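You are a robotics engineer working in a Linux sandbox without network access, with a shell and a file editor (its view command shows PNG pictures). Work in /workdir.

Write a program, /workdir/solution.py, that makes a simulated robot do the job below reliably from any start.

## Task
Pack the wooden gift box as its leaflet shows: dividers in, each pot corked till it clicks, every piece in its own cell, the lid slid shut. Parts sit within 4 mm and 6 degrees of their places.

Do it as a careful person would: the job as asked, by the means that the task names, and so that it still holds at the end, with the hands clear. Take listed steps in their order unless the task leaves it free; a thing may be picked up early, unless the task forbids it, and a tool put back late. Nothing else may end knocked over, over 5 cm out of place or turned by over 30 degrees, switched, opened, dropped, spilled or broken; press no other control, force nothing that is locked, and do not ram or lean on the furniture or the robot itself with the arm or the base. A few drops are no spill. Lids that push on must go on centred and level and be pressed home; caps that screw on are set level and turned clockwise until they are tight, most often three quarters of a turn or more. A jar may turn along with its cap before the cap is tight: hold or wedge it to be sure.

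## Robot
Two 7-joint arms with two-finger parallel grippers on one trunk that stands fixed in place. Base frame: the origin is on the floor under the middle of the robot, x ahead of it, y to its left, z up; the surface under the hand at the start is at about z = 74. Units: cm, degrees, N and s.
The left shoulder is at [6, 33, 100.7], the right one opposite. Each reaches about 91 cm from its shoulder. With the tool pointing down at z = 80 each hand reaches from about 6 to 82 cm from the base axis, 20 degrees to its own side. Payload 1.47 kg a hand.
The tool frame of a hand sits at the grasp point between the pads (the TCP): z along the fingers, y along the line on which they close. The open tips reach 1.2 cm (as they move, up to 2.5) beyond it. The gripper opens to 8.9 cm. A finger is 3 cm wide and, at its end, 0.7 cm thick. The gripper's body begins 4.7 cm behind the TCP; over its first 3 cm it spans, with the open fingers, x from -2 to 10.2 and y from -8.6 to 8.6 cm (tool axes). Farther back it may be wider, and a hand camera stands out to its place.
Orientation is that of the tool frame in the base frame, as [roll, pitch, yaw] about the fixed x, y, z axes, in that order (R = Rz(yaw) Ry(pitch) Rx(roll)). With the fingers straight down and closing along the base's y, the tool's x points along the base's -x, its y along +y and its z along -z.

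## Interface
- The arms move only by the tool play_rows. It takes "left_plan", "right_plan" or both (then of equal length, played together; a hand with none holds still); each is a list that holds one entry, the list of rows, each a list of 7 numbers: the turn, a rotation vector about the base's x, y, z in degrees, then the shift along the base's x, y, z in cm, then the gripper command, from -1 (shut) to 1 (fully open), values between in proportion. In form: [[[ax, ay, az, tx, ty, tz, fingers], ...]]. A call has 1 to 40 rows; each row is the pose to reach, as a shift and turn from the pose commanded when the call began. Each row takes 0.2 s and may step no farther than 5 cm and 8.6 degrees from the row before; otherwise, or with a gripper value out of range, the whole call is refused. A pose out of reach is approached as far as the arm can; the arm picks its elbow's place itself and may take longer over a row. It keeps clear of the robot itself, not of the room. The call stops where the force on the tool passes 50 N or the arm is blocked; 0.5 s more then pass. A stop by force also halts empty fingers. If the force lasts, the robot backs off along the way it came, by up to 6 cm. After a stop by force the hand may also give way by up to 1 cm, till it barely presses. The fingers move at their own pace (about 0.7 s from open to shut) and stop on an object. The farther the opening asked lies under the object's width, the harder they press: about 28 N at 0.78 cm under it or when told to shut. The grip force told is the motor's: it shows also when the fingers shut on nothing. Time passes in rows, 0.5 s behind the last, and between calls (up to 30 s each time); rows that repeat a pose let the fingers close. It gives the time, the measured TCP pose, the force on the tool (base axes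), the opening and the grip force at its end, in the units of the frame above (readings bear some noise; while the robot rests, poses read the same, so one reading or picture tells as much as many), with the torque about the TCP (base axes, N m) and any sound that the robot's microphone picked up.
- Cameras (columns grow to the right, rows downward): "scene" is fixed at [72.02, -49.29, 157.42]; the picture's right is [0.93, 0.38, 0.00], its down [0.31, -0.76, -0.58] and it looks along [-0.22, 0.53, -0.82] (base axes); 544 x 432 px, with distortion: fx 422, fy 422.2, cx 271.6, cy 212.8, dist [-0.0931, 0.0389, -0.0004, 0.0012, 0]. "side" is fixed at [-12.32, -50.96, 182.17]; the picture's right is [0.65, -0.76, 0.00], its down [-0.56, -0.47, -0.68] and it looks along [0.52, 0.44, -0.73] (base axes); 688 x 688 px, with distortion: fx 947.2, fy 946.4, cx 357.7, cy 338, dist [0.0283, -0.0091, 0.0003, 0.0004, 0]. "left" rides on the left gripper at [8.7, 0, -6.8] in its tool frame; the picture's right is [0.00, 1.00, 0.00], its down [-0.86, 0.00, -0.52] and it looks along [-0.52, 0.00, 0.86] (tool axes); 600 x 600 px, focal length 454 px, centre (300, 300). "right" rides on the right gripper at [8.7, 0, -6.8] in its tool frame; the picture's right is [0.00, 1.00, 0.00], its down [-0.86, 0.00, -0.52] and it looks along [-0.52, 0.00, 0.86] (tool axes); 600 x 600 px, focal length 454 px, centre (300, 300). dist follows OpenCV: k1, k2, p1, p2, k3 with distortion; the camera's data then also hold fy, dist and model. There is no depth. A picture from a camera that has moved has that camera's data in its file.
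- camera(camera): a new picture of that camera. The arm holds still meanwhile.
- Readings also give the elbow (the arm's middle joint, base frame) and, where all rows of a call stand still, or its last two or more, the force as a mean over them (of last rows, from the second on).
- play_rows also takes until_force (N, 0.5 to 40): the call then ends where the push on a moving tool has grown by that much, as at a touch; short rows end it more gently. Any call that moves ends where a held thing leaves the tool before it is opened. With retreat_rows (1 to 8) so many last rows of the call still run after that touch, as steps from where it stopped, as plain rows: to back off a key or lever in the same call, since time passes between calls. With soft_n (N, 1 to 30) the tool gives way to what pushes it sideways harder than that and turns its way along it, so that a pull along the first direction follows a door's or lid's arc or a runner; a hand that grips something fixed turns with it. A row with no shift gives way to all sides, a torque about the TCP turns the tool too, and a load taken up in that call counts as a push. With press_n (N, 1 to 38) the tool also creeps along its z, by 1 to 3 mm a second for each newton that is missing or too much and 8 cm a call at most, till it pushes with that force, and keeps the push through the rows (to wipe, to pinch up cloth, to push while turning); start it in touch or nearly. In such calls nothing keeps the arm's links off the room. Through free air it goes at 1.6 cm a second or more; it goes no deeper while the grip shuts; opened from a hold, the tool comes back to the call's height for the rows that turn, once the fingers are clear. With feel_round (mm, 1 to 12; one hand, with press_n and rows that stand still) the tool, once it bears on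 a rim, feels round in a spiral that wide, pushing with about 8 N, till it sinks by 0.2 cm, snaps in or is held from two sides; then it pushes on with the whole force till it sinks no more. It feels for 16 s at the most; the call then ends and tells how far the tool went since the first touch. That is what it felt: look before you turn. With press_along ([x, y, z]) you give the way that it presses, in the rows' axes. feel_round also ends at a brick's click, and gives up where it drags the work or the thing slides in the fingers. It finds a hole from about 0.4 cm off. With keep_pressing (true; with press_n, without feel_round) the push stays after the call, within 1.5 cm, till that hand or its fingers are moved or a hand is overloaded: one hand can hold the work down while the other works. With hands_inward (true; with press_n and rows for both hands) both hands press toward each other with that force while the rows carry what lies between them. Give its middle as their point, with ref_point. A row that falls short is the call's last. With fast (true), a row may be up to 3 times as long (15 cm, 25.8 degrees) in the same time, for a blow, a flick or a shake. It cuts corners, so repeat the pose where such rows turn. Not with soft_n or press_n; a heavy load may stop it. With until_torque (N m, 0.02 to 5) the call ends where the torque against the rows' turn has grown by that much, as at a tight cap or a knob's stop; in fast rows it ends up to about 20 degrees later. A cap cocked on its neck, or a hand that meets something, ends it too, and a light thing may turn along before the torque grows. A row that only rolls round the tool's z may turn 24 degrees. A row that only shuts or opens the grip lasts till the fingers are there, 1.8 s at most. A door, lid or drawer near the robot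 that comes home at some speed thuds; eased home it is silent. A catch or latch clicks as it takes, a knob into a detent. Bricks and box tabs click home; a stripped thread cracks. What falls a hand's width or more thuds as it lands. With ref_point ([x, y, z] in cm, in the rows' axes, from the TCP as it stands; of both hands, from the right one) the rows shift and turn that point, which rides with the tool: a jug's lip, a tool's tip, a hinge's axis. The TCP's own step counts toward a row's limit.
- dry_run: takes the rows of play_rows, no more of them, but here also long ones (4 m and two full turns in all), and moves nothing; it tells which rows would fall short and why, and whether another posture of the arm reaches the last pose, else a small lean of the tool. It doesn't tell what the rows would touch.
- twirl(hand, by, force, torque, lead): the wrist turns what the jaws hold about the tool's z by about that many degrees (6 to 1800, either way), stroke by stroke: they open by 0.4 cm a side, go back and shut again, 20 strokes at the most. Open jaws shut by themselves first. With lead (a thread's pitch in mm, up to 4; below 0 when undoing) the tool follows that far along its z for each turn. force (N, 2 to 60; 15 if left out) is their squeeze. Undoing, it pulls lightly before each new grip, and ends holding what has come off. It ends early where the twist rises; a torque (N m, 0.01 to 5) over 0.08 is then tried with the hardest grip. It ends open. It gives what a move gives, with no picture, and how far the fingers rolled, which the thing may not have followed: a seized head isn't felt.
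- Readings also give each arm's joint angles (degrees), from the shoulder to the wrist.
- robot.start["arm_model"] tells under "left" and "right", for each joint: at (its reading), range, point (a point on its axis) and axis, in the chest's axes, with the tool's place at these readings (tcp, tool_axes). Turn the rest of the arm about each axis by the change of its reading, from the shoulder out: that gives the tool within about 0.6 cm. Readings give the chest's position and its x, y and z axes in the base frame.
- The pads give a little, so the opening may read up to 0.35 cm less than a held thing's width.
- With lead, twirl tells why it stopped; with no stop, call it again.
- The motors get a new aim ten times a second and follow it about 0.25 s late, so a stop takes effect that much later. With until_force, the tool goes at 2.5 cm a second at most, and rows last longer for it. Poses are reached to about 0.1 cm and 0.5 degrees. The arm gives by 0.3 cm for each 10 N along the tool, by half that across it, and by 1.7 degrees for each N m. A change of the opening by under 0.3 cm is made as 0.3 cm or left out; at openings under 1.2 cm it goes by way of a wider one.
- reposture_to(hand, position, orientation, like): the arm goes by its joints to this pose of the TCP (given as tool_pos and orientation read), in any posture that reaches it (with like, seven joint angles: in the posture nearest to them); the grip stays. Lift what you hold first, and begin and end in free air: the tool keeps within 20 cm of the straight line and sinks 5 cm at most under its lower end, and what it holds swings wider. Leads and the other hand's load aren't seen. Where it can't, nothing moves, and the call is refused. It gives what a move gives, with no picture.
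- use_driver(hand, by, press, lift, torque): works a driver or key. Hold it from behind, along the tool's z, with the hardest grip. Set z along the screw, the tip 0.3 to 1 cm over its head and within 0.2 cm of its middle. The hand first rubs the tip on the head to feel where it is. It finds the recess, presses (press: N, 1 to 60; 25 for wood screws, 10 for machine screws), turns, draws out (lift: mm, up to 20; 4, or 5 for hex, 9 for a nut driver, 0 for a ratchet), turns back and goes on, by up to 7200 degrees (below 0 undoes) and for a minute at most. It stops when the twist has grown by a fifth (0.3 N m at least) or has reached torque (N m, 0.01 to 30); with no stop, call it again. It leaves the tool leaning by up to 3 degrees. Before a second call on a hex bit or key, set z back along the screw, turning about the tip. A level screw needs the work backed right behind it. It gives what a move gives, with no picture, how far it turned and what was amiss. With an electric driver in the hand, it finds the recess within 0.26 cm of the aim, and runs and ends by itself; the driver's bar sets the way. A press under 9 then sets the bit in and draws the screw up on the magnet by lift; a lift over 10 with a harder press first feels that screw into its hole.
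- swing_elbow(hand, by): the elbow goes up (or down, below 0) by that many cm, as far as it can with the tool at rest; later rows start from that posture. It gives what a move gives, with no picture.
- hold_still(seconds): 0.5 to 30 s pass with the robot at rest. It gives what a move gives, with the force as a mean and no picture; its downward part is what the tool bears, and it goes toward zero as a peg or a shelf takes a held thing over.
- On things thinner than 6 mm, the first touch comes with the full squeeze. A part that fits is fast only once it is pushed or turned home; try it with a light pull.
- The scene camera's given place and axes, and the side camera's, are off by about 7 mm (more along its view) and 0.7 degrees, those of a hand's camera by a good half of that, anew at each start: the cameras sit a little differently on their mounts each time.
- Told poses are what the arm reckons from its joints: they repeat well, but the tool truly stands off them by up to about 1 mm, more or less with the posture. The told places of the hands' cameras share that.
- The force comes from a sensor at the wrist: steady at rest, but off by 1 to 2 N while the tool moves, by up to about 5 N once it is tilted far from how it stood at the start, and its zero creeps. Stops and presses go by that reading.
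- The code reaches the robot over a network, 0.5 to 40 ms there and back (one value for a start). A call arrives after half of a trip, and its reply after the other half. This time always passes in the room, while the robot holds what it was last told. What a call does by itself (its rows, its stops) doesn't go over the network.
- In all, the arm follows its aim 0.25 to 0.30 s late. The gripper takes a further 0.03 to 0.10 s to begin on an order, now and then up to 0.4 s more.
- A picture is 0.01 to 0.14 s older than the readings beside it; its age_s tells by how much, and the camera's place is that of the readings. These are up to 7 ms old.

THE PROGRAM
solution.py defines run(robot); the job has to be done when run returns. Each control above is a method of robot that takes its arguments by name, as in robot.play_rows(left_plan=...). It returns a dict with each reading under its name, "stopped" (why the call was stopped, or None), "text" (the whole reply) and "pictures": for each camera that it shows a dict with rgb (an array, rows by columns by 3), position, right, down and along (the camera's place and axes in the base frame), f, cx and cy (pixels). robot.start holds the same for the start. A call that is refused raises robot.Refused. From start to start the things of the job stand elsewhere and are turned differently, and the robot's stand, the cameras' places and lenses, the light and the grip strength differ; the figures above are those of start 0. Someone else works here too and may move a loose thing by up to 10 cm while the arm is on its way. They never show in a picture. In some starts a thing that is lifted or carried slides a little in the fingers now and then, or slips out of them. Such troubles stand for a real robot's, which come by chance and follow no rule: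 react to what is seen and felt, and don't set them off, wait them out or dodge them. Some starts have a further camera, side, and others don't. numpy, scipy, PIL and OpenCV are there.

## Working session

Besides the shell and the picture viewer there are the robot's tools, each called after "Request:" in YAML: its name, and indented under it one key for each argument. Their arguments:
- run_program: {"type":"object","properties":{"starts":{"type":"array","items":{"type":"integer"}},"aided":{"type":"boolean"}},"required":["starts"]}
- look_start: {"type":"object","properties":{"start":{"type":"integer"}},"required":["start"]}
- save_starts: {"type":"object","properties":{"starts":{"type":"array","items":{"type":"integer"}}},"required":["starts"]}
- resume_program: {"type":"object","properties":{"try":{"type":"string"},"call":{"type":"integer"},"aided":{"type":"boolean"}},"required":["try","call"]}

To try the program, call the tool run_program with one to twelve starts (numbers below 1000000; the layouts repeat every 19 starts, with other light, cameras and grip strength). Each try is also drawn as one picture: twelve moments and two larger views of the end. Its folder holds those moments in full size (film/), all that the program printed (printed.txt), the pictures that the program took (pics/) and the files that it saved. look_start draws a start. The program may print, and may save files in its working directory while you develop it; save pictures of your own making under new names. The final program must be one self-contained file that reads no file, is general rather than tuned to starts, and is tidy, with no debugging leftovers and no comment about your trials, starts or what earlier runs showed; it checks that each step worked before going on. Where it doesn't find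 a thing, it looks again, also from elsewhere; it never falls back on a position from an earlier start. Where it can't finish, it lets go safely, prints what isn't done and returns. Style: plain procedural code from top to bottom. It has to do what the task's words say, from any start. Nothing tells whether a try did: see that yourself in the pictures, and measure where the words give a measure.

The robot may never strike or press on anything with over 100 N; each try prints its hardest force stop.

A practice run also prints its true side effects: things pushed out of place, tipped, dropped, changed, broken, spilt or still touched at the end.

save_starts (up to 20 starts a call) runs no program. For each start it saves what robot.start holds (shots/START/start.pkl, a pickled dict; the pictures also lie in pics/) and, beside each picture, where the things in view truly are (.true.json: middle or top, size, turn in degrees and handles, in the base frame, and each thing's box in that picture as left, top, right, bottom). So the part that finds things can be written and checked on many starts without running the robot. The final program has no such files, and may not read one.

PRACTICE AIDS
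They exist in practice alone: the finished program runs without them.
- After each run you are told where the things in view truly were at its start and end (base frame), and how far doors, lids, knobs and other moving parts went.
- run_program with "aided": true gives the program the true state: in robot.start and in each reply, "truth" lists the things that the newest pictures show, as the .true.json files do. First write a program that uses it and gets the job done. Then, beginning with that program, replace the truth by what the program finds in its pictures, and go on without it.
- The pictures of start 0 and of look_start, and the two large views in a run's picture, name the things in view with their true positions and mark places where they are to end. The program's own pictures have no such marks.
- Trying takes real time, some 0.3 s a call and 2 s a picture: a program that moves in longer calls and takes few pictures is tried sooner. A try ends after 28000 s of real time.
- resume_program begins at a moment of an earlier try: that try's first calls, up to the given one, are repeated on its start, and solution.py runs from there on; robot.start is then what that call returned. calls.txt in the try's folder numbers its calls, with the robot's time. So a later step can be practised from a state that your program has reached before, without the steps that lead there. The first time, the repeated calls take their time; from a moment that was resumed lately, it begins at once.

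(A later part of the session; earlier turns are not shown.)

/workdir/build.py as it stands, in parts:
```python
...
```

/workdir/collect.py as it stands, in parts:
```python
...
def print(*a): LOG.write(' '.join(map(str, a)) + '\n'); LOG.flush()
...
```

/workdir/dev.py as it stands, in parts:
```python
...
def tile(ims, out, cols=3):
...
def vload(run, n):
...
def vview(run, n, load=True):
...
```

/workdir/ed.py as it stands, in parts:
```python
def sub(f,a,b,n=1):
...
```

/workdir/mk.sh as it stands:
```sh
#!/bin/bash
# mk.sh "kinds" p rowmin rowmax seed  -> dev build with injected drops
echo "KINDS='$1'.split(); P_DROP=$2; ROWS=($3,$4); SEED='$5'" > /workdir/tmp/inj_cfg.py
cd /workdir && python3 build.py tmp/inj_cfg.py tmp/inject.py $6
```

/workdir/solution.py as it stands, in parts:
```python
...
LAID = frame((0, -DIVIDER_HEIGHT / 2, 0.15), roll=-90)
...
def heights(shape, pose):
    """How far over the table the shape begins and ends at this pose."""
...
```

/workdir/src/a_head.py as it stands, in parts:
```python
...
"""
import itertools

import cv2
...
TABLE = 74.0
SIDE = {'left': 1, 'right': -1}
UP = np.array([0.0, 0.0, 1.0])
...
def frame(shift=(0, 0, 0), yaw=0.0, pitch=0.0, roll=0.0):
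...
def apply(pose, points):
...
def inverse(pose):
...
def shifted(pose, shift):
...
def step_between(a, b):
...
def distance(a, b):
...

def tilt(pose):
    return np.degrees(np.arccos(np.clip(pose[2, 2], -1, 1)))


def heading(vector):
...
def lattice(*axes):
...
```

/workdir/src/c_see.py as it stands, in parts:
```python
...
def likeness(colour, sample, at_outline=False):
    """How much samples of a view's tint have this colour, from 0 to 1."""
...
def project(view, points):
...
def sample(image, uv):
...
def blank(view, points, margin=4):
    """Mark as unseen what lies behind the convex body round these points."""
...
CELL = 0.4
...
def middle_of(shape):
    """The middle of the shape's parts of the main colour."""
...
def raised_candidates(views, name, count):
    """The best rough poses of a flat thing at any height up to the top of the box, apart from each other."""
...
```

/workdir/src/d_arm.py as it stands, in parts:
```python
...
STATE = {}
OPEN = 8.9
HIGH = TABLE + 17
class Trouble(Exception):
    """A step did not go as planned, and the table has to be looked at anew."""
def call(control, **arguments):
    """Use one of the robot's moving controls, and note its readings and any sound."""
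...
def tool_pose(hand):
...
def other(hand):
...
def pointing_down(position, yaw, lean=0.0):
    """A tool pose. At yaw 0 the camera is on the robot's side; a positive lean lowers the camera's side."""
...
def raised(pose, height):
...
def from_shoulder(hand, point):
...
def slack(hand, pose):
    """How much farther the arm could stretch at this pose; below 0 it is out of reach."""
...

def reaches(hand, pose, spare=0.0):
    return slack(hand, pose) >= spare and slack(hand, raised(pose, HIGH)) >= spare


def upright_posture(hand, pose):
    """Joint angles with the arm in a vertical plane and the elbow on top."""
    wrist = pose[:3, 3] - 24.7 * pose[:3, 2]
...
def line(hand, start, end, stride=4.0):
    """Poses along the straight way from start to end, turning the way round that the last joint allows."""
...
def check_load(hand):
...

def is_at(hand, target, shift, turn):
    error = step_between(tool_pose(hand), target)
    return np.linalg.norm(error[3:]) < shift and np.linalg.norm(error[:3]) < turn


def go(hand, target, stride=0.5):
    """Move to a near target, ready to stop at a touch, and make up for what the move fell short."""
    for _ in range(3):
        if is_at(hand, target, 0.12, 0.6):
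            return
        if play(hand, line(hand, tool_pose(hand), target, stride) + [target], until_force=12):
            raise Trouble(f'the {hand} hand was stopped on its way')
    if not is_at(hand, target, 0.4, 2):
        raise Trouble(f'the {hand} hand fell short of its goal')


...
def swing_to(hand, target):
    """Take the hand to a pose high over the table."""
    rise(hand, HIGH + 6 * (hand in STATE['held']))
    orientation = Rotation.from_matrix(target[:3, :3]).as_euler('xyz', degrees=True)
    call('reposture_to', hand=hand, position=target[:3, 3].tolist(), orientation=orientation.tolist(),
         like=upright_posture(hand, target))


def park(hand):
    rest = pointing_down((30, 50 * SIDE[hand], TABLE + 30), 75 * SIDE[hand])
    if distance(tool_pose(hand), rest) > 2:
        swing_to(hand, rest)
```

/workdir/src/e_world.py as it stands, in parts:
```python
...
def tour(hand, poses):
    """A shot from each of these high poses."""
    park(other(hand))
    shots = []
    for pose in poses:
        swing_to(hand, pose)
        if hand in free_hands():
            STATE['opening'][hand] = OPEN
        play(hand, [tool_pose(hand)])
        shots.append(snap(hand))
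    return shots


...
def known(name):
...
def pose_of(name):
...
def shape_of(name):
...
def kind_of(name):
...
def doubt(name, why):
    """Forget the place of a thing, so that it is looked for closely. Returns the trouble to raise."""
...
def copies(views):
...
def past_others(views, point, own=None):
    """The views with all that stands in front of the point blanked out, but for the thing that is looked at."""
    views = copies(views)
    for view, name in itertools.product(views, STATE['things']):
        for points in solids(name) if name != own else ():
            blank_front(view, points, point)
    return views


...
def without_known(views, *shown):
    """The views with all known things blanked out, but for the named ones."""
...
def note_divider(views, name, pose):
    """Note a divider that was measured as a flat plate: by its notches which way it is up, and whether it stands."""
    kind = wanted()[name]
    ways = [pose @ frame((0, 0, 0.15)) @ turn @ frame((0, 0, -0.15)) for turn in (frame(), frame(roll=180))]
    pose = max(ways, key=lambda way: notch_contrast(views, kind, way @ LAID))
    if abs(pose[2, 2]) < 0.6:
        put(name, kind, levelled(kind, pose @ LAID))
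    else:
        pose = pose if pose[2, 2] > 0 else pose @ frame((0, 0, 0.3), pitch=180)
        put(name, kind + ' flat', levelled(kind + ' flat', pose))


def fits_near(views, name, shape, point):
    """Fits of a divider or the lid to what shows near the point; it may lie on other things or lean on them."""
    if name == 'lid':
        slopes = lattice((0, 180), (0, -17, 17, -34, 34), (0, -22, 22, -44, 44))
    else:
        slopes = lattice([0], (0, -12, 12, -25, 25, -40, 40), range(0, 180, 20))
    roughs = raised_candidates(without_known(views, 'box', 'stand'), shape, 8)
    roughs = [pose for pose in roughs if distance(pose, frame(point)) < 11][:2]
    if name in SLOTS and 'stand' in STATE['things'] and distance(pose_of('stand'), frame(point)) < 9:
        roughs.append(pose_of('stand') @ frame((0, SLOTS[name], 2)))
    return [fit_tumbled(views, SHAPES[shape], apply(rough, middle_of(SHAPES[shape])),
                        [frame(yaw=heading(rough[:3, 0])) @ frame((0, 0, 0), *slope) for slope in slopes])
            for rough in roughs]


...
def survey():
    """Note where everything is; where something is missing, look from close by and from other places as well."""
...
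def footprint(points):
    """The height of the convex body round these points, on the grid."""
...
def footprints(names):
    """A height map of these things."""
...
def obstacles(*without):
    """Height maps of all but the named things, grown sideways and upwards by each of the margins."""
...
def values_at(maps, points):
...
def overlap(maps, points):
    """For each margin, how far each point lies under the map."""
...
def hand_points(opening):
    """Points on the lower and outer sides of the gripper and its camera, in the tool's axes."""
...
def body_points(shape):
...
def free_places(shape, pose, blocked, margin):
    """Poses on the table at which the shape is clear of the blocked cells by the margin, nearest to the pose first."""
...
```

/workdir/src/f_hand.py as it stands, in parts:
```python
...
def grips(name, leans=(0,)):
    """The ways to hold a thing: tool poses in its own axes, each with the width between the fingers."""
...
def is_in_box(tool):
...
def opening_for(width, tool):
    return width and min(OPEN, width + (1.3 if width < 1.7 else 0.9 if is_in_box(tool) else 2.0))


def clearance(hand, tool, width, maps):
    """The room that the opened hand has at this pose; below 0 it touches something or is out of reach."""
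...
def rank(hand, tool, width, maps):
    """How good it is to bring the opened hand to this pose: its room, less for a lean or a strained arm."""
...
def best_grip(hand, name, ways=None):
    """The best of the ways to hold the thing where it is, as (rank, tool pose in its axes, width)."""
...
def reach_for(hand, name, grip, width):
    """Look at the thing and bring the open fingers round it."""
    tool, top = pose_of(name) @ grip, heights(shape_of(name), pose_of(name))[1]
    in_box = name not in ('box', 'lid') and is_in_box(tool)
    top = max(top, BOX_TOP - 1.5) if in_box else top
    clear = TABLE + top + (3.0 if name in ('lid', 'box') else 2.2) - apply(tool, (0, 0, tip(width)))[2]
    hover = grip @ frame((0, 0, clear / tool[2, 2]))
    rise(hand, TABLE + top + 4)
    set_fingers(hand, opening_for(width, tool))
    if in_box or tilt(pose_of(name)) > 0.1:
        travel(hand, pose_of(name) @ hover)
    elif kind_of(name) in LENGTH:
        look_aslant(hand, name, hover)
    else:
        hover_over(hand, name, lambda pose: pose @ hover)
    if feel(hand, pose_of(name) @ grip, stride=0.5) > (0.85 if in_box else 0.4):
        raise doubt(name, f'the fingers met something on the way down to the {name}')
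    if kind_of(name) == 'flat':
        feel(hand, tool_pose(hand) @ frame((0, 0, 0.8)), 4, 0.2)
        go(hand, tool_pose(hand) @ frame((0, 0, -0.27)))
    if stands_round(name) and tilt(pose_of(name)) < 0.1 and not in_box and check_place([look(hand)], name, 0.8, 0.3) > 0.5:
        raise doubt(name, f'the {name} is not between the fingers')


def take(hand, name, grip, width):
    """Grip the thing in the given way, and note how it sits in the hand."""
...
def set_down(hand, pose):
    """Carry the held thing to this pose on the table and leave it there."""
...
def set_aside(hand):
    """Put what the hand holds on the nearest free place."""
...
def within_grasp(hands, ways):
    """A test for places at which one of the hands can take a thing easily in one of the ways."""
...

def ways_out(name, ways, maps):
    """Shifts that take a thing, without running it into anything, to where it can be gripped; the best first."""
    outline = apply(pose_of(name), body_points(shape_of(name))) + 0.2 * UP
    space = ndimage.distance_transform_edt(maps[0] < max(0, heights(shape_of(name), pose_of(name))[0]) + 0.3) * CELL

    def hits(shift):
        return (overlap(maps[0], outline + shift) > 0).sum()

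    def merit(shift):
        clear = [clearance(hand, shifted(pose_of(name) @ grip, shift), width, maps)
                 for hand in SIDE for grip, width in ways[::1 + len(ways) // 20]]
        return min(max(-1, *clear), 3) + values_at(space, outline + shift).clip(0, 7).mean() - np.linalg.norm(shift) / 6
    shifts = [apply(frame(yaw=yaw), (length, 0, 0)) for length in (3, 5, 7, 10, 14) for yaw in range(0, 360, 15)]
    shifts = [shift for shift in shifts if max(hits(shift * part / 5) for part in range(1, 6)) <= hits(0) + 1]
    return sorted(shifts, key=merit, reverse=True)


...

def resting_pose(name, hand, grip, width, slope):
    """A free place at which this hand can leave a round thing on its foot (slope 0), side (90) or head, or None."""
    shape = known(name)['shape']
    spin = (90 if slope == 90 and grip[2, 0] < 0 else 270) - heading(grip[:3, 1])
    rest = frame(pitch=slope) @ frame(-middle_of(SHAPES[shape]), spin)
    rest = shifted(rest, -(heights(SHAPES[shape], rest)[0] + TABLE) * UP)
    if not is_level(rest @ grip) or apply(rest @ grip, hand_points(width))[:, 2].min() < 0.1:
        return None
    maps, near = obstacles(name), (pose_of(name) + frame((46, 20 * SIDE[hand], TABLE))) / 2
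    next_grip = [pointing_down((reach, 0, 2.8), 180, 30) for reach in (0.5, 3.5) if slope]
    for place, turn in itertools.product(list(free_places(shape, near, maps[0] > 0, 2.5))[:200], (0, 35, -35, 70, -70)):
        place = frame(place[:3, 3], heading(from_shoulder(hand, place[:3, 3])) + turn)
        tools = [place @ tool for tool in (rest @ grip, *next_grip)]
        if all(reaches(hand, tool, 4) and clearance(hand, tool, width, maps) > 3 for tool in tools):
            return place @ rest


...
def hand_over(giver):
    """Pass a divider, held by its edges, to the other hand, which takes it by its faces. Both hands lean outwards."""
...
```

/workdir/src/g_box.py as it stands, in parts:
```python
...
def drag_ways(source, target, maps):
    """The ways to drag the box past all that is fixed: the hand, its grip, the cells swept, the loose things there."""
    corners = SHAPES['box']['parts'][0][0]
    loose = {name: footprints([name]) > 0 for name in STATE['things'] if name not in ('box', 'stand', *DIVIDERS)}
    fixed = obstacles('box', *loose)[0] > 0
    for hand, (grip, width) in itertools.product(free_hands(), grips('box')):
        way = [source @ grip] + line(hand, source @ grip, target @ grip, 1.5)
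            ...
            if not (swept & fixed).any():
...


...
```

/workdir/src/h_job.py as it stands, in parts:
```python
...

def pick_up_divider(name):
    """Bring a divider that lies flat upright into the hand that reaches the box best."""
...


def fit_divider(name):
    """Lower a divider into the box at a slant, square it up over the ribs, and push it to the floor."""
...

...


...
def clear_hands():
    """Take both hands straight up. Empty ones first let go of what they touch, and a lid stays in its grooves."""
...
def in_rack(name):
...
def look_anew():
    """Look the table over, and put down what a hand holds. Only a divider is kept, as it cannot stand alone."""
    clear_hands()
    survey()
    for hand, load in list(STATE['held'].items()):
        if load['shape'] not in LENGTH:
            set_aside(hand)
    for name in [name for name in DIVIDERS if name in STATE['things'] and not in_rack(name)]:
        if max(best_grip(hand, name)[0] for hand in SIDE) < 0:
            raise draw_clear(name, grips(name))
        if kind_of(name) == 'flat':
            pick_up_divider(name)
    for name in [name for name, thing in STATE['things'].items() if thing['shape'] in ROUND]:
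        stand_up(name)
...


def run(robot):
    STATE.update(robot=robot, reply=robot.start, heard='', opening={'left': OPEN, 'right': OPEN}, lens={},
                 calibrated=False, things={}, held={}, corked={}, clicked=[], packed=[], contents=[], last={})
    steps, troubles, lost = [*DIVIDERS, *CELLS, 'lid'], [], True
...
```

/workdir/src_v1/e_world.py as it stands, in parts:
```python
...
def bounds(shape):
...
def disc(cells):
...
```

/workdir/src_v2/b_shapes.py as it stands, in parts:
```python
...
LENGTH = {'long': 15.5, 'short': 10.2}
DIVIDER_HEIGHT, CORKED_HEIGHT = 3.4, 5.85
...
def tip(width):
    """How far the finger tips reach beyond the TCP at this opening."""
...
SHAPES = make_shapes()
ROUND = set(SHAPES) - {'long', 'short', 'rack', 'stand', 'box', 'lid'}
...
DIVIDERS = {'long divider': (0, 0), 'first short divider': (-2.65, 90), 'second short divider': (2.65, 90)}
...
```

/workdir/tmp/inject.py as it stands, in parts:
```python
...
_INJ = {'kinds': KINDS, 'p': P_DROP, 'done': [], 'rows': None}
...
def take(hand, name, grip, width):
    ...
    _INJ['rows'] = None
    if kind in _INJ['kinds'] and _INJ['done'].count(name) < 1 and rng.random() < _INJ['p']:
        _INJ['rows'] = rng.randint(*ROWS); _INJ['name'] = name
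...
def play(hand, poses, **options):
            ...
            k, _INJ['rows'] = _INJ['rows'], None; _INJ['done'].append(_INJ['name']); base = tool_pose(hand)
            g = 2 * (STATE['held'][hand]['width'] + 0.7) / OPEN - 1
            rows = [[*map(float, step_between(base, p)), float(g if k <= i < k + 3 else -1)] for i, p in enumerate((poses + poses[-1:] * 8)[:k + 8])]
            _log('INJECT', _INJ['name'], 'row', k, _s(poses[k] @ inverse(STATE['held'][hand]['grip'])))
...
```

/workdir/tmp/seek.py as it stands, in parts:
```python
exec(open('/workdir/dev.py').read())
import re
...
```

View /workdir/tmp/o2.png

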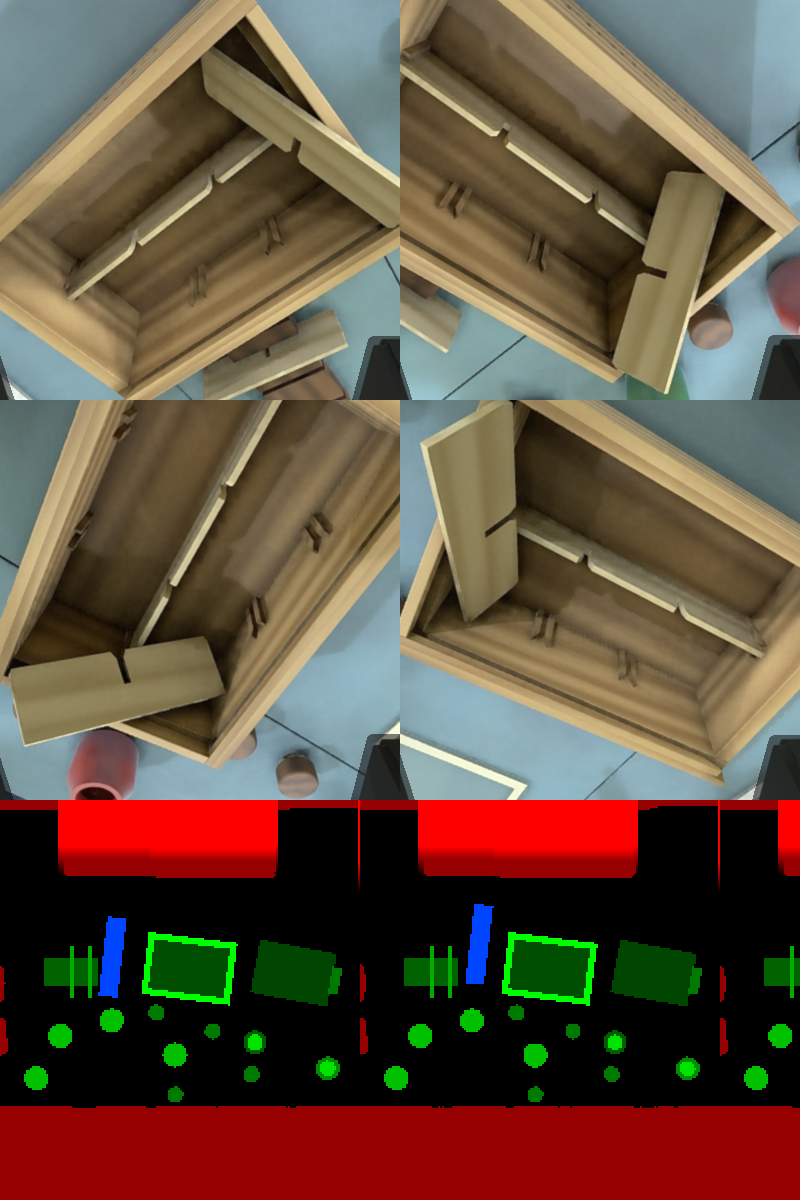

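```bash
cd /workdir && python3 - <<'EOF'
exec(open('ed.py').read())
# ---- arms: inward lean limit, refused poses
sub('d_arm.py','''def reaches(hand, pose, spare=0.0):
    return slack(hand, pose) >= spare and slack(hand, raised(pose, HIGH)) >= spare
''','''def reaches(hand, pose, spare=0.0):
    """Whether the arm gets to this pose from above: not bent back on itself, nor like a pose that it has refused."""
    high, outward = raised(pose, HIGH), from_shoulder(hand, pose[:3, 3])
    return (min(slack(hand, pose), slack(hand, high)) >= spare and pose[:2, 2] @ outward > -0.62 * np.hypot(*outward)
            and not any(arm == hand and is_near(high, refused, 8, 20) for arm, refused in STATE['refused']))
''')
sub('d_arm.py','''def is_at(hand, target, shift, turn):
    error = step_between(tool_pose(hand), target)
    return np.linalg.norm(error[3:]) < shift and np.linalg.norm(error[:3]) < turn


''','')
sub('d_arm.py','is_at(hand, target, 0.12, 0.6)','is_near(tool_pose(hand), target, 0.12, 0.6)')
sub('d_arm.py','is_at(hand, target, 0.4, 2)','is_near(tool_pose(hand), target, 0.4, 2)')
sub('a_head.py','''def tilt(pose):''','''def is_near(a, b, shift, turn):
    return distance(a, b) < shift and np.linalg.norm(step_between(a, b)[:3]) < turn


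def tilt(pose):''')
sub('d_arm.py','''    call('reposture_to', hand=hand, position=target[:3, 3].tolist(), orientation=orientation.tolist(),
         like=upright_posture(hand, target))
''','''    try:
        call('reposture_to', hand=hand, position=target[:3, 3].tolist(), orientation=orientation.tolist(),
             like=upright_posture(hand, target))
    except STATE['robot'].Refused:
        STATE['refused'].append((hand, target))
        raise Trouble(f'the {hand} arm found no way to its goal')
    check_load(hand)
''')
sub('e_world.py','''        swing_to(hand, pose)
        if hand in free_hands():''','''        with contextlib.suppress(Trouble):
            swing_to(hand, pose)
        if hand in free_hands():''')
sub('a_head.py','import itertools\n','import contextlib\nimport itertools\n')
sub('h_job.py',"contents=[], last={})","contents=[], last={},\n                 refused=[])")
# ---- perception in the box
sub('e_world.py','''    roughs = raised_candidates(without_known(views, 'box', 'stand'), shape, 8)
''','''        views = copies(views)
        for view, points in itertools.product(views, STATE['contents']):
            blank(view, apply(pose_of('box'), points), 2)
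    roughs = raised_candidates(without_known(views, 'box', 'stand'), shape, 8)
''')
sub('e_world.py','(0, -12, 12, -25, 25, -40, 40)','(0, -14, 14, -30, 30, -48, 48)')
sub('e_world.py','''    if abs(pose[2, 2]) < 0.6:
''','''    if tilt(pose @ LAID) < 20:
''')
sub('e_world.py','''"""Note a divider that was measured as a flat plate: by its notches which way it is up, and whether it stands."""''','''"""Note a divider that was measured as a flat plate: by its notches which way round it is, and if it stands."""''')
# ---- drawing clear, lifting out
s=open('src/f_hand.py').read()
a=s.index('def ways_out'); b=s.index('def resting_pose')
s=s[:a]+'''def loose_things(*without):
    """The cells of each thing that could be moved out of the way."""
    return {name: footprints([name]) > 0 for name in STATE['things']
            if name not in ('box', 'stand', *DIVIDERS, *without)}


def ways_out(name, ways):
    """Shifts that take a thing past all that is fixed to where it can be gripped, the best first.

    Each comes with the cells that it needs and the loose things there.
    """
    loose, outline = loose_things(name), apply(pose_of(name), body_points(shape_of(name))) + 0.2 * UP
    maps, found = obstacles(name, *loose), []
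    space = ndimage.distance_transform_edt(maps[0] < max(0, heights(shape_of(name), pose_of(name))[0]) + 0.3) * CELL
    for length, yaw in itertools.product((3, 5, 8, 12, 16, 21), range(0, 360, 15)):
        shift = apply(frame(yaw=yaw), (length, 0, 0))
        hits = [(overlap(maps[0], outline + shift * part / 8) > 0).sum() for part in range(9)]
        if max(hits) <= hits[0] + 1:
            tools = [(shifted(pose_of(name) @ grip, shift), width) for grip, width in ways[::1 + len(ways) // 20]]
            clear, tool, width = max(((clearance(hand, *way, maps), *way) for hand in SIDE for way in tools),
                                     key=lambda entry: entry[0])
            fingers = apply(tool, hand_points(width + 2)[:36]) if clear > 0 else outline
            cells = (footprint(np.vstack([outline, outline + shift])) > 0) | (footprint(fingers) > 0)
            cells = cv2.dilate(cells.astype(np.uint8), disc(1)) > 0
            names = [thing for thing in loose if (cells & loose[thing]).any()]
            merit = 4 * (clear > 1) + values_at(space, outline + shift).clip(0, 7).mean() / 2 - len(names) - length / 10
            found.append((merit, shift, cells, names))
    return [way[1:] for way in sorted(found, key=lambda way: -way[0])]


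def draw_clear(name, ways):
    """Bear on a thing that the fingers cannot get round, and draw it clear. Returns the trouble to raise."""
    ends = [0] if known(name)['shape'] in ROUND else np.linspace(-1, 1, 5) * (bounds(shape_of(name))[1][0] - 1.5)
    touches = [(hand, pointing_down(spot, yaw, lean) @ frame((-lean / 18, 0, -tip(0))))
               for spot in apply(pose_of(name), middle_of(shape_of(name)) + lattice(ends, [0], [0]))
               for hand in free_hands() for yaw in range(0, 360, 15) for lean in (0, -20)]
    for shift, cells, names in ways_out(name, ways)[:30]:
        maps = obstacles(name, *names)
        ranked = [(min(rank(hand, shifted(tool, shift * part / 4), 0, maps) for part in range(5)), hand, tool)
                  for hand, tool in touches if clearance(hand, tool, 0, maps) > 0]
        ranked = [(min(merit, 3) - 2 * tool[2, 3] - 20 * tool[2, 2], hand, tool)
                  for merit, hand, tool in ranked if merit > 0]
        if ranked:
            _, hand, tool = max(ranked, key=lambda entry: entry[0])
            for thing in names:
                shift_thing(thing, within_grasp(SIDE, grips(thing)), cells)
            park(other(hand))
            set_fingers(hand, 0)
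            travel(hand, shifted(tool, 4 * UP))
            feel(hand, shifted(tool, -0.5 * UP), 4, 0.3)
            start = tool_pose(hand)
            play(hand, [start] * 4 + line(hand, start, shifted(start, shift), 1.1), press_n=7, press_along=[0, 0, -1])
            STATE['things'][name]['pose'] = shifted(pose_of(name), shift)
            return doubt(name, f'the {name} had to be drawn clear')
    return doubt(name, f'the fingers cannot get at the {name}')


def plate_grips(name):
    """The ways to hold a divider from any side, as it lies: near either end, by its faces or by its edges."""
    found = []
    for end, angle, flip in itertools.product((0, 180), range(-105, 106, 15), (0, 180)):
        spot = frame(yaw=end) @ frame((bounds(shape_of(name))[1][0] - 1.7, 0, 0.15))
        for turn, width in ((frame(yaw=angle) @ frame(pitch=-90) @ frame(yaw=90), 0.3),
                            (frame(pitch=angle - 90), DIVIDER_HEIGHT)):
            found.append((spot @ turn @ frame((0, 0, 0.3 - tip(width)), flip), width))
    return [(grip, width) for grip, width in found if tilt(pose_of(name) @ grip) > 125]


def lift_out(name, hand, grip, width):
    """Take a divider that is caught at a slant and let it lie down on a free place. Returns the trouble to raise."""
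    maps, shape = obstacles(name), shape_of(name)
    take(hand, name, grip, width)
    for place in free_places(STATE['held'][hand]['shape'], frame((46, 20 * SIDE[hand], TABLE)), maps[0] > 0, 5.5):
        for flip in (0, 180):
            pose = pointing_down((0, 0, 0), heading(place[:3, 0]) + flip) @ frame(roll=30 * (width < 1)) @ inverse(grip)
            pose = shifted(pose, (*(place - pose)[:2, 3], -heights(shape, pose)[0]))
            if reaches(hand, pose @ grip, 3):
                set_down(hand, pose)
                return doubt(name, f'the {name} had to be lifted out')
    return Trouble(f'there is no free place for the {name}')


'''+s[b:]
s=s.replace("width and min(OPEN, width + (1.3 if width < 1.7 else 0.9 if is_in_box(tool) else 2.0))","width and min(OPEN, width + (1.3 if width < 1.7 else 0.9 if is_in_box(tool) else 1.1 if width == DIVIDER_HEIGHT else 2.0))")
s=s.replace("""    if kind_of(name) == 'flat':
        feel(hand, tool_pose(hand) @ frame((0, 0, 0.8)), 4, 0.2)
        go(hand, tool_pose(hand) @ frame((0, 0, -0.27)))""","""    if kind_of(name) == 'flat':
        feel(hand, tool_pose(hand) @ frame((0, 0, 0.6)), 4, 0.2)
        go(hand, tool_pose(hand) @ frame((0, 0, -0.17)))""")
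open('src/f_hand.py','w').write(s)
sub('g_box.py','''    corners = SHAPES['box']['parts'][0][0]
    loose = {name: footprints([name]) > 0 for name in STATE['things'] if name not in ('box', 'stand', *DIVIDERS)}
''','''    corners, loose = SHAPES['box']['parts'][0][0], loose_things()
''')
sub('h_job.py','''    """Look the table over, and put down what a hand holds. Only a divider is kept, as it cannot stand alone."""
    clear_hands()
    survey()
    for hand, load in list(STATE['held'].items()):
        if load['shape'] not in LENGTH:
            set_aside(hand)
    for name in [name for name in DIVIDERS if name in STATE['things'] and not in_rack(name)]:
        if max(best_grip(hand, name)[0] for hand in SIDE) < 0:
            raise draw_clear(name, grips(name))
        if kind_of(name) == 'flat':
            pick_up_divider(name)
''','''    """Look the table over, put down what a hand holds, and right what has fallen."""
    clear_hands()
    survey()
    for hand, load in list(STATE['held'].items()):
        set_aside(hand)
        if load['name'] in DIVIDERS:
            raise doubt(load['name'], f"the {load['name']} was put down to be gripped anew")
    for name in [name for name in DIVIDERS if name in STATE['things'] and not in_rack(name)]:
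        right_divider(name)
''')
s=open('src/h_job.py').read()
a=s.index('def pick_up_divider'); b=s.index('def fit_divider')
s=s[:a]+'''def right_divider(name):
    """Free a divider that has fallen. If it lies flat, bring it upright into the hand that reaches the box best."""
    if tilt(pose_of(name)) > 25 or max(best_grip(hand, name)[0] for hand in SIDE) < 0:
        if kind_of(name) == 'flat' and heights(shape_of(name), pose_of(name))[1] > 2.5:
            hand = max(SIDE, key=lambda hand: best_grip(hand, name, plate_grips(name))[0])
            merit, grip, width = best_grip(hand, name, plate_grips(name))
            if merit > 0:
                raise lift_out(name, hand, grip, width)
        raise draw_clear(name, grips(name))
    if kind_of(name) == 'flat':
        giver = max(SIDE, key=lambda hand: np.linalg.norm(from_shoulder(hand, pose_of('box')[:3, 3])))
        if best_grip(giver, name)[0] < 0:
            shift_thing(name, within_grasp([giver], grips(name)))
        take(giver, name, *best_grip(giver, name)[1:])
        hand_over(giver)


'''+s[b:]
open('src/h_job.py','w').write(s)
sub('/workdir/build.py', 'pick_up_divider', 'right_divider lift_out')
sub('/workdir/dev.py', "RUNS = ", "STATE['refused'] = []\nRUNS = ")
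EOF
cat > tmp/dc.py <<'EOF'
exec(open('/workdir/dev.py').read())
name=sys.argv[1]
def park(h): pass
def set_fingers(*a): pass
def travel(h,p): print(h,p[:3,3],tilt(p))
def feel(*a): pass
def shift_thing(n,*a): print('shift',n)
def play(h,ps,**k): print(ps[-1][:3,3]-ps[0][:3,3], len(ps))
for f in sys.argv[2:]:
    STATE.update(pickle.load(open(f,'rb'))); t0=time.time()
    print([round(best_grip(h,name)[0],2) for h in SIDE]); print(draw_clear(name,grips(name)), time.time()-t0)
EOF
python3 tmp/dc.py "long divider" runs/015_start12/s046.pkl runs/015_start12/s058.pkl; python3 tmp/dc.py "first short divider" runs/013_start1/s042.pkl; python3 tmp/seek.py 015_start10 | head -2
```

```text
[np.float64(1.04), -inf]
shift purple pot
left [70.6  16.58 80.52] 179.99999914622634
[-16.   0.   0.] 19
the long divider had to be drawn clear 0.514601469039917
[np.float64(-0.07), -inf]
shift purple pot
left [69.99 15.61 80.52] 179.99999914622634
[-12.   0.   0.] 15
the long divider had to be drawn clear 0.44796299934387207
[np.float64(-0.11), np.float64(-0.11)]
left [49.67  5.29 80.5 ] 180.0
[-2.6 -1.5  0. ] 7
the first short divider had to be drawn clear 0.5120315551757812
015_start10 38 first sh [60. -6.] |  1s
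015_start10 50 first sh [60. -6.] |  1sTraceback (most recent call last):
  File "/workdir/tmp/seek.py", line 21, in <module>
    print(run,pics[0],name[:8],p[:2].round(),'|',' | '.join(out),f'{time.time()-t0:.0f}s',flush=True); pics=[]
    ~~~~~^^^^^^^^^^^^^^^^^^^^^^^^^^^^^^^^^^^^^^^^^^^^^^^^^^^^^^^^^^^^^^^^^^^^^^^^^^^^^^^^^^^^^^^^^^^^
BrokenPipeError: [Errno 32] Broken pipe
Exception ignored on flushing sys.stdout:
BrokenPipeError: [Errno 32] Broken pipe
```

```bash
cd /workdir; python3 - <<'EOF'
exec(open('/workdir/dev.py').read())
vs=[vview('015_start10',n) for n in (38,39,40,41)]
p=pose_of('box')[:3,3]+3*UP
near=past_others(vs,p)
for nm,v in (('past',near),('raw',vs)):
    print(nm,[(q[:3,3].round(1).tolist(),round(heading(q[:3,0]))) for q in raised_candidates(without_known(v,'box','stand'),'short flat',6)])
ims=[np.dstack([likeness('ply',v['tint'])*255]*2+[v['tint'][...,3]*120]).astype(np.uint8)[::2,::2] for v in near]
tile(ims,'/workdir/tmp/o.png',4)
print([t for t in vload('015_start10',38)['truth'] if 'short' in t['name']])
EOF
```

```text
past [([84.8, -29.2, 74.0], 144), ([75.2, -18.8, 81.5], 126), ([85.2, -7.6, 75.2], 156), ([33.2, 18.0, 74.0], 114), ([62.4, -4.4, 76.5], 6), ([40.0, 6.4, 81.5], 48)]
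raw [([84.8, -29.2, 74.0], 144), ([75.2, -18.8, 81.5], 126), ([85.2, -7.6, 75.2], 156), ([33.2, 18.0, 74.0], 114), ([62.4, -4.4, 76.5], 6), ([40.0, 6.4, 81.5], 48)]
[{'name': 'short divider', 'centre': [53.0, -7.0, 80.0], 'size': [10.2, 0.3, 3.4], 'yaw': 117.0, 'tilt': 45, 'foot_top_z': [76.1, 83.9]}, {'name': 'short divider', 'centre': [61.5, 6.9, 76.1], 'size': [10.2, 0.3, 3.4], 'yaw': 0.0, 'tilt': 0, 'foot_top_z': [74.4, 77.8]}]
```

View /workdir/tmp/o.png

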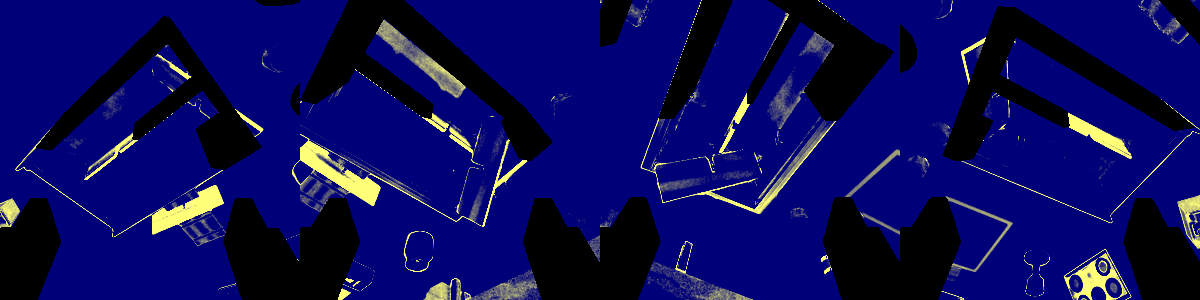

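```bash
cd /workdir && python3 - <<'EOF'
exec(open('/workdir/dev.py').read())
def st(v,pts):
    t=sample(v['tint'],pts[None].astype(float))[0]; t=t[t[:,3]>.99]
    if not len(t): return '-'
    h=np.degrees(np.arctan2(t[:,1],t[:,0])); s=np.hypot(t[:,0],t[:,1])
    return 'h%s s%s l%s'%tuple(np.percentile(x,[10,50,90]).round(2) for x in (h,s,t[:,2]))
vs=[vview('015_start10',n) for n in (38,39,40,41)]; B=pose_of('box')
for v,c in zip(vs,[(440,220),(385,330),(220,340),(170,170)]):
    print('div',st(v,lattice(np.arange(-15,16,3),np.arange(-15,16,3))+c))
    print('  floor',st(v,project(v,apply(B,lattice(np.linspace(-2,6,9),(-2.5,-2,2,2.5),[.6])))), '\n  rim',st(v,project(v,apply(B,lattice(np.linspace(-2,6,9),(-5.6,5.6),[7.48])))),'\n  wall',st(v,project(v,apply(B,lattice([7.8],np.linspace(-4,4,9),[3,4,5])))))
ims=[]
for v in vs:
    t=v['tint']; h=np.degrees(np.arctan2(t[...,1],t[...,0])); ims.append(cv2.applyColorMap(((h+70)/35*255).clip(0,255).astype(np.uint8),cv2.COLORMAP_JET)[::2,::2,::-1])
tile(ims,'/workdir/tmp/o.png',4)
EOF
```

```text
div h[-55.38 -53.98 -49.18] s[0.6  0.71 0.78] l[-0.51 -0.38  0.04]
  floor h[-50.04 -48.6  -43.52] s[0.71 0.85 0.86] l[-1.13 -0.97 -0.8 ] 
  rim h[-50.43 -49.12 -47.87] s[0.71 0.76 0.81] l[-0.25 -0.08  0.05] 
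  wall h[-47.66 -45.94 -45.37] s[0.71 0.74 0.77] l[-0.71 -0.46 -0.05]
div h[-55.01 -53.67 -52.21] s[0.69 0.71 0.78] l[-0.49 -0.36 -0.31]
  floor h[-48.99 -47.85 -40.14] s[0.65 0.83 0.85] l[-1.05 -0.91 -0.71] 
  rim h[-48.78 -47.54 -46.55] s[0.67 0.7  0.74] l[-0.09  0.01  0.13] 
  wall h[-47.09 -44.35 -43.24] s[0.67 0.71 0.73] l[-0.61 -0.4  -0.01]
div h[-55.26 -53.85 -47.8 ] s[0.65 0.72 0.79] l[-1.28 -0.51 -0.38]
  floor h[-49.62 -48.11 -43.5 ] s[0.71 0.83 0.85] l[-1.18 -1.   -0.85] 
  rim h[-47.76 -46.53 -45.51] s[0.65 0.7  0.75] l[-0.22 -0.13  0.1 ] 
  wall h[-45.07 -43.82 -42.65] s[0.65 0.67 0.69] l[-0.66 -0.52 -0.2 ]
div h[-55.07 -53.82 -53.08] s[0.68 0.7  0.77] l[-0.54 -0.4  -0.37]
  floor h[-49.91 -48.97 -44.98] s[0.74 0.84 0.87] l[-1.11 -0.96 -0.84] 
  rim h[-49.85 -48.92 -47.98] s[0.71 0.78 0.79] l[-0.19 -0.08  0.06] 
  wall h[-46.95 -45.92 -45.2 ] s[0.7  0.74 0.77] l[-0.64 -0.45 -0.05]
```

View /workdir/tmp/o.png

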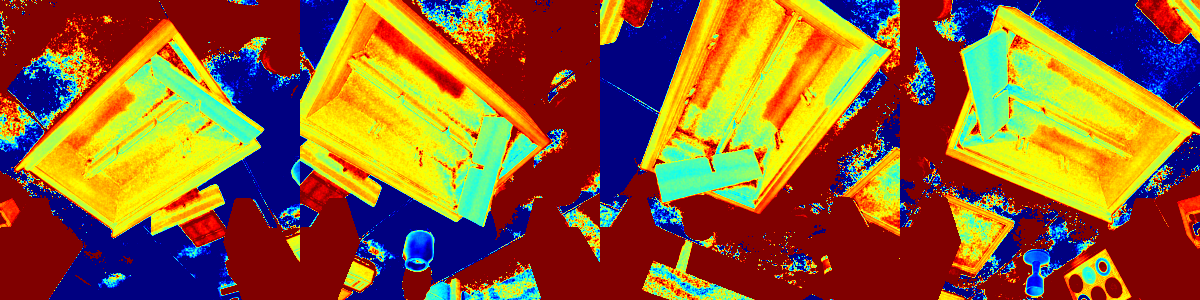

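```bash
cd /workdir && python3 - <<'EOF'
exec(open('ed.py').read())
s=open('src/f_hand.py').read()
a=s.index('def plate_grips'); b=s.index('def resting_pose')
open('tmp/lift_out_unused.py','w').write(s[a:b])
open('src/f_hand.py','w').write(s[:a]+s[b:])
s=open('src/h_job.py').read()
a=s.index("    if tilt(pose_of(name)) > 25 or max("); b=s.index("        raise draw_clear(name, grips(name))")
open('src/h_job.py','w').write(s[:a]+"    if max(best_grip(hand, name)[0] for hand in SIDE) < 0:\n"+s[b:])
sub('/workdir/tmp/inject.py',"rng.random() < _INJ['p']","rng.random() < (0.85 if kind == 'lid' else _INJ['p'])")
sub('/workdir/tmp/inject.py',"g if k <= i < k + 3 else -1)] for i, p in enumerate((poses + poses[-1:] * 8)[:k + 8])","g if k <= i < k + 5 else -1)] for i, p in enumerate((poses + poses[-1:] * 10)[:k + 10])")
sub('/workdir/tmp/inject.py',"+ 0.7) / OPEN","+ 1.0) / OPEN")
EOF
./mk.sh "long short lid cork corked burner holder" 0.13 3 16 e
```

```text
2037 lines
```

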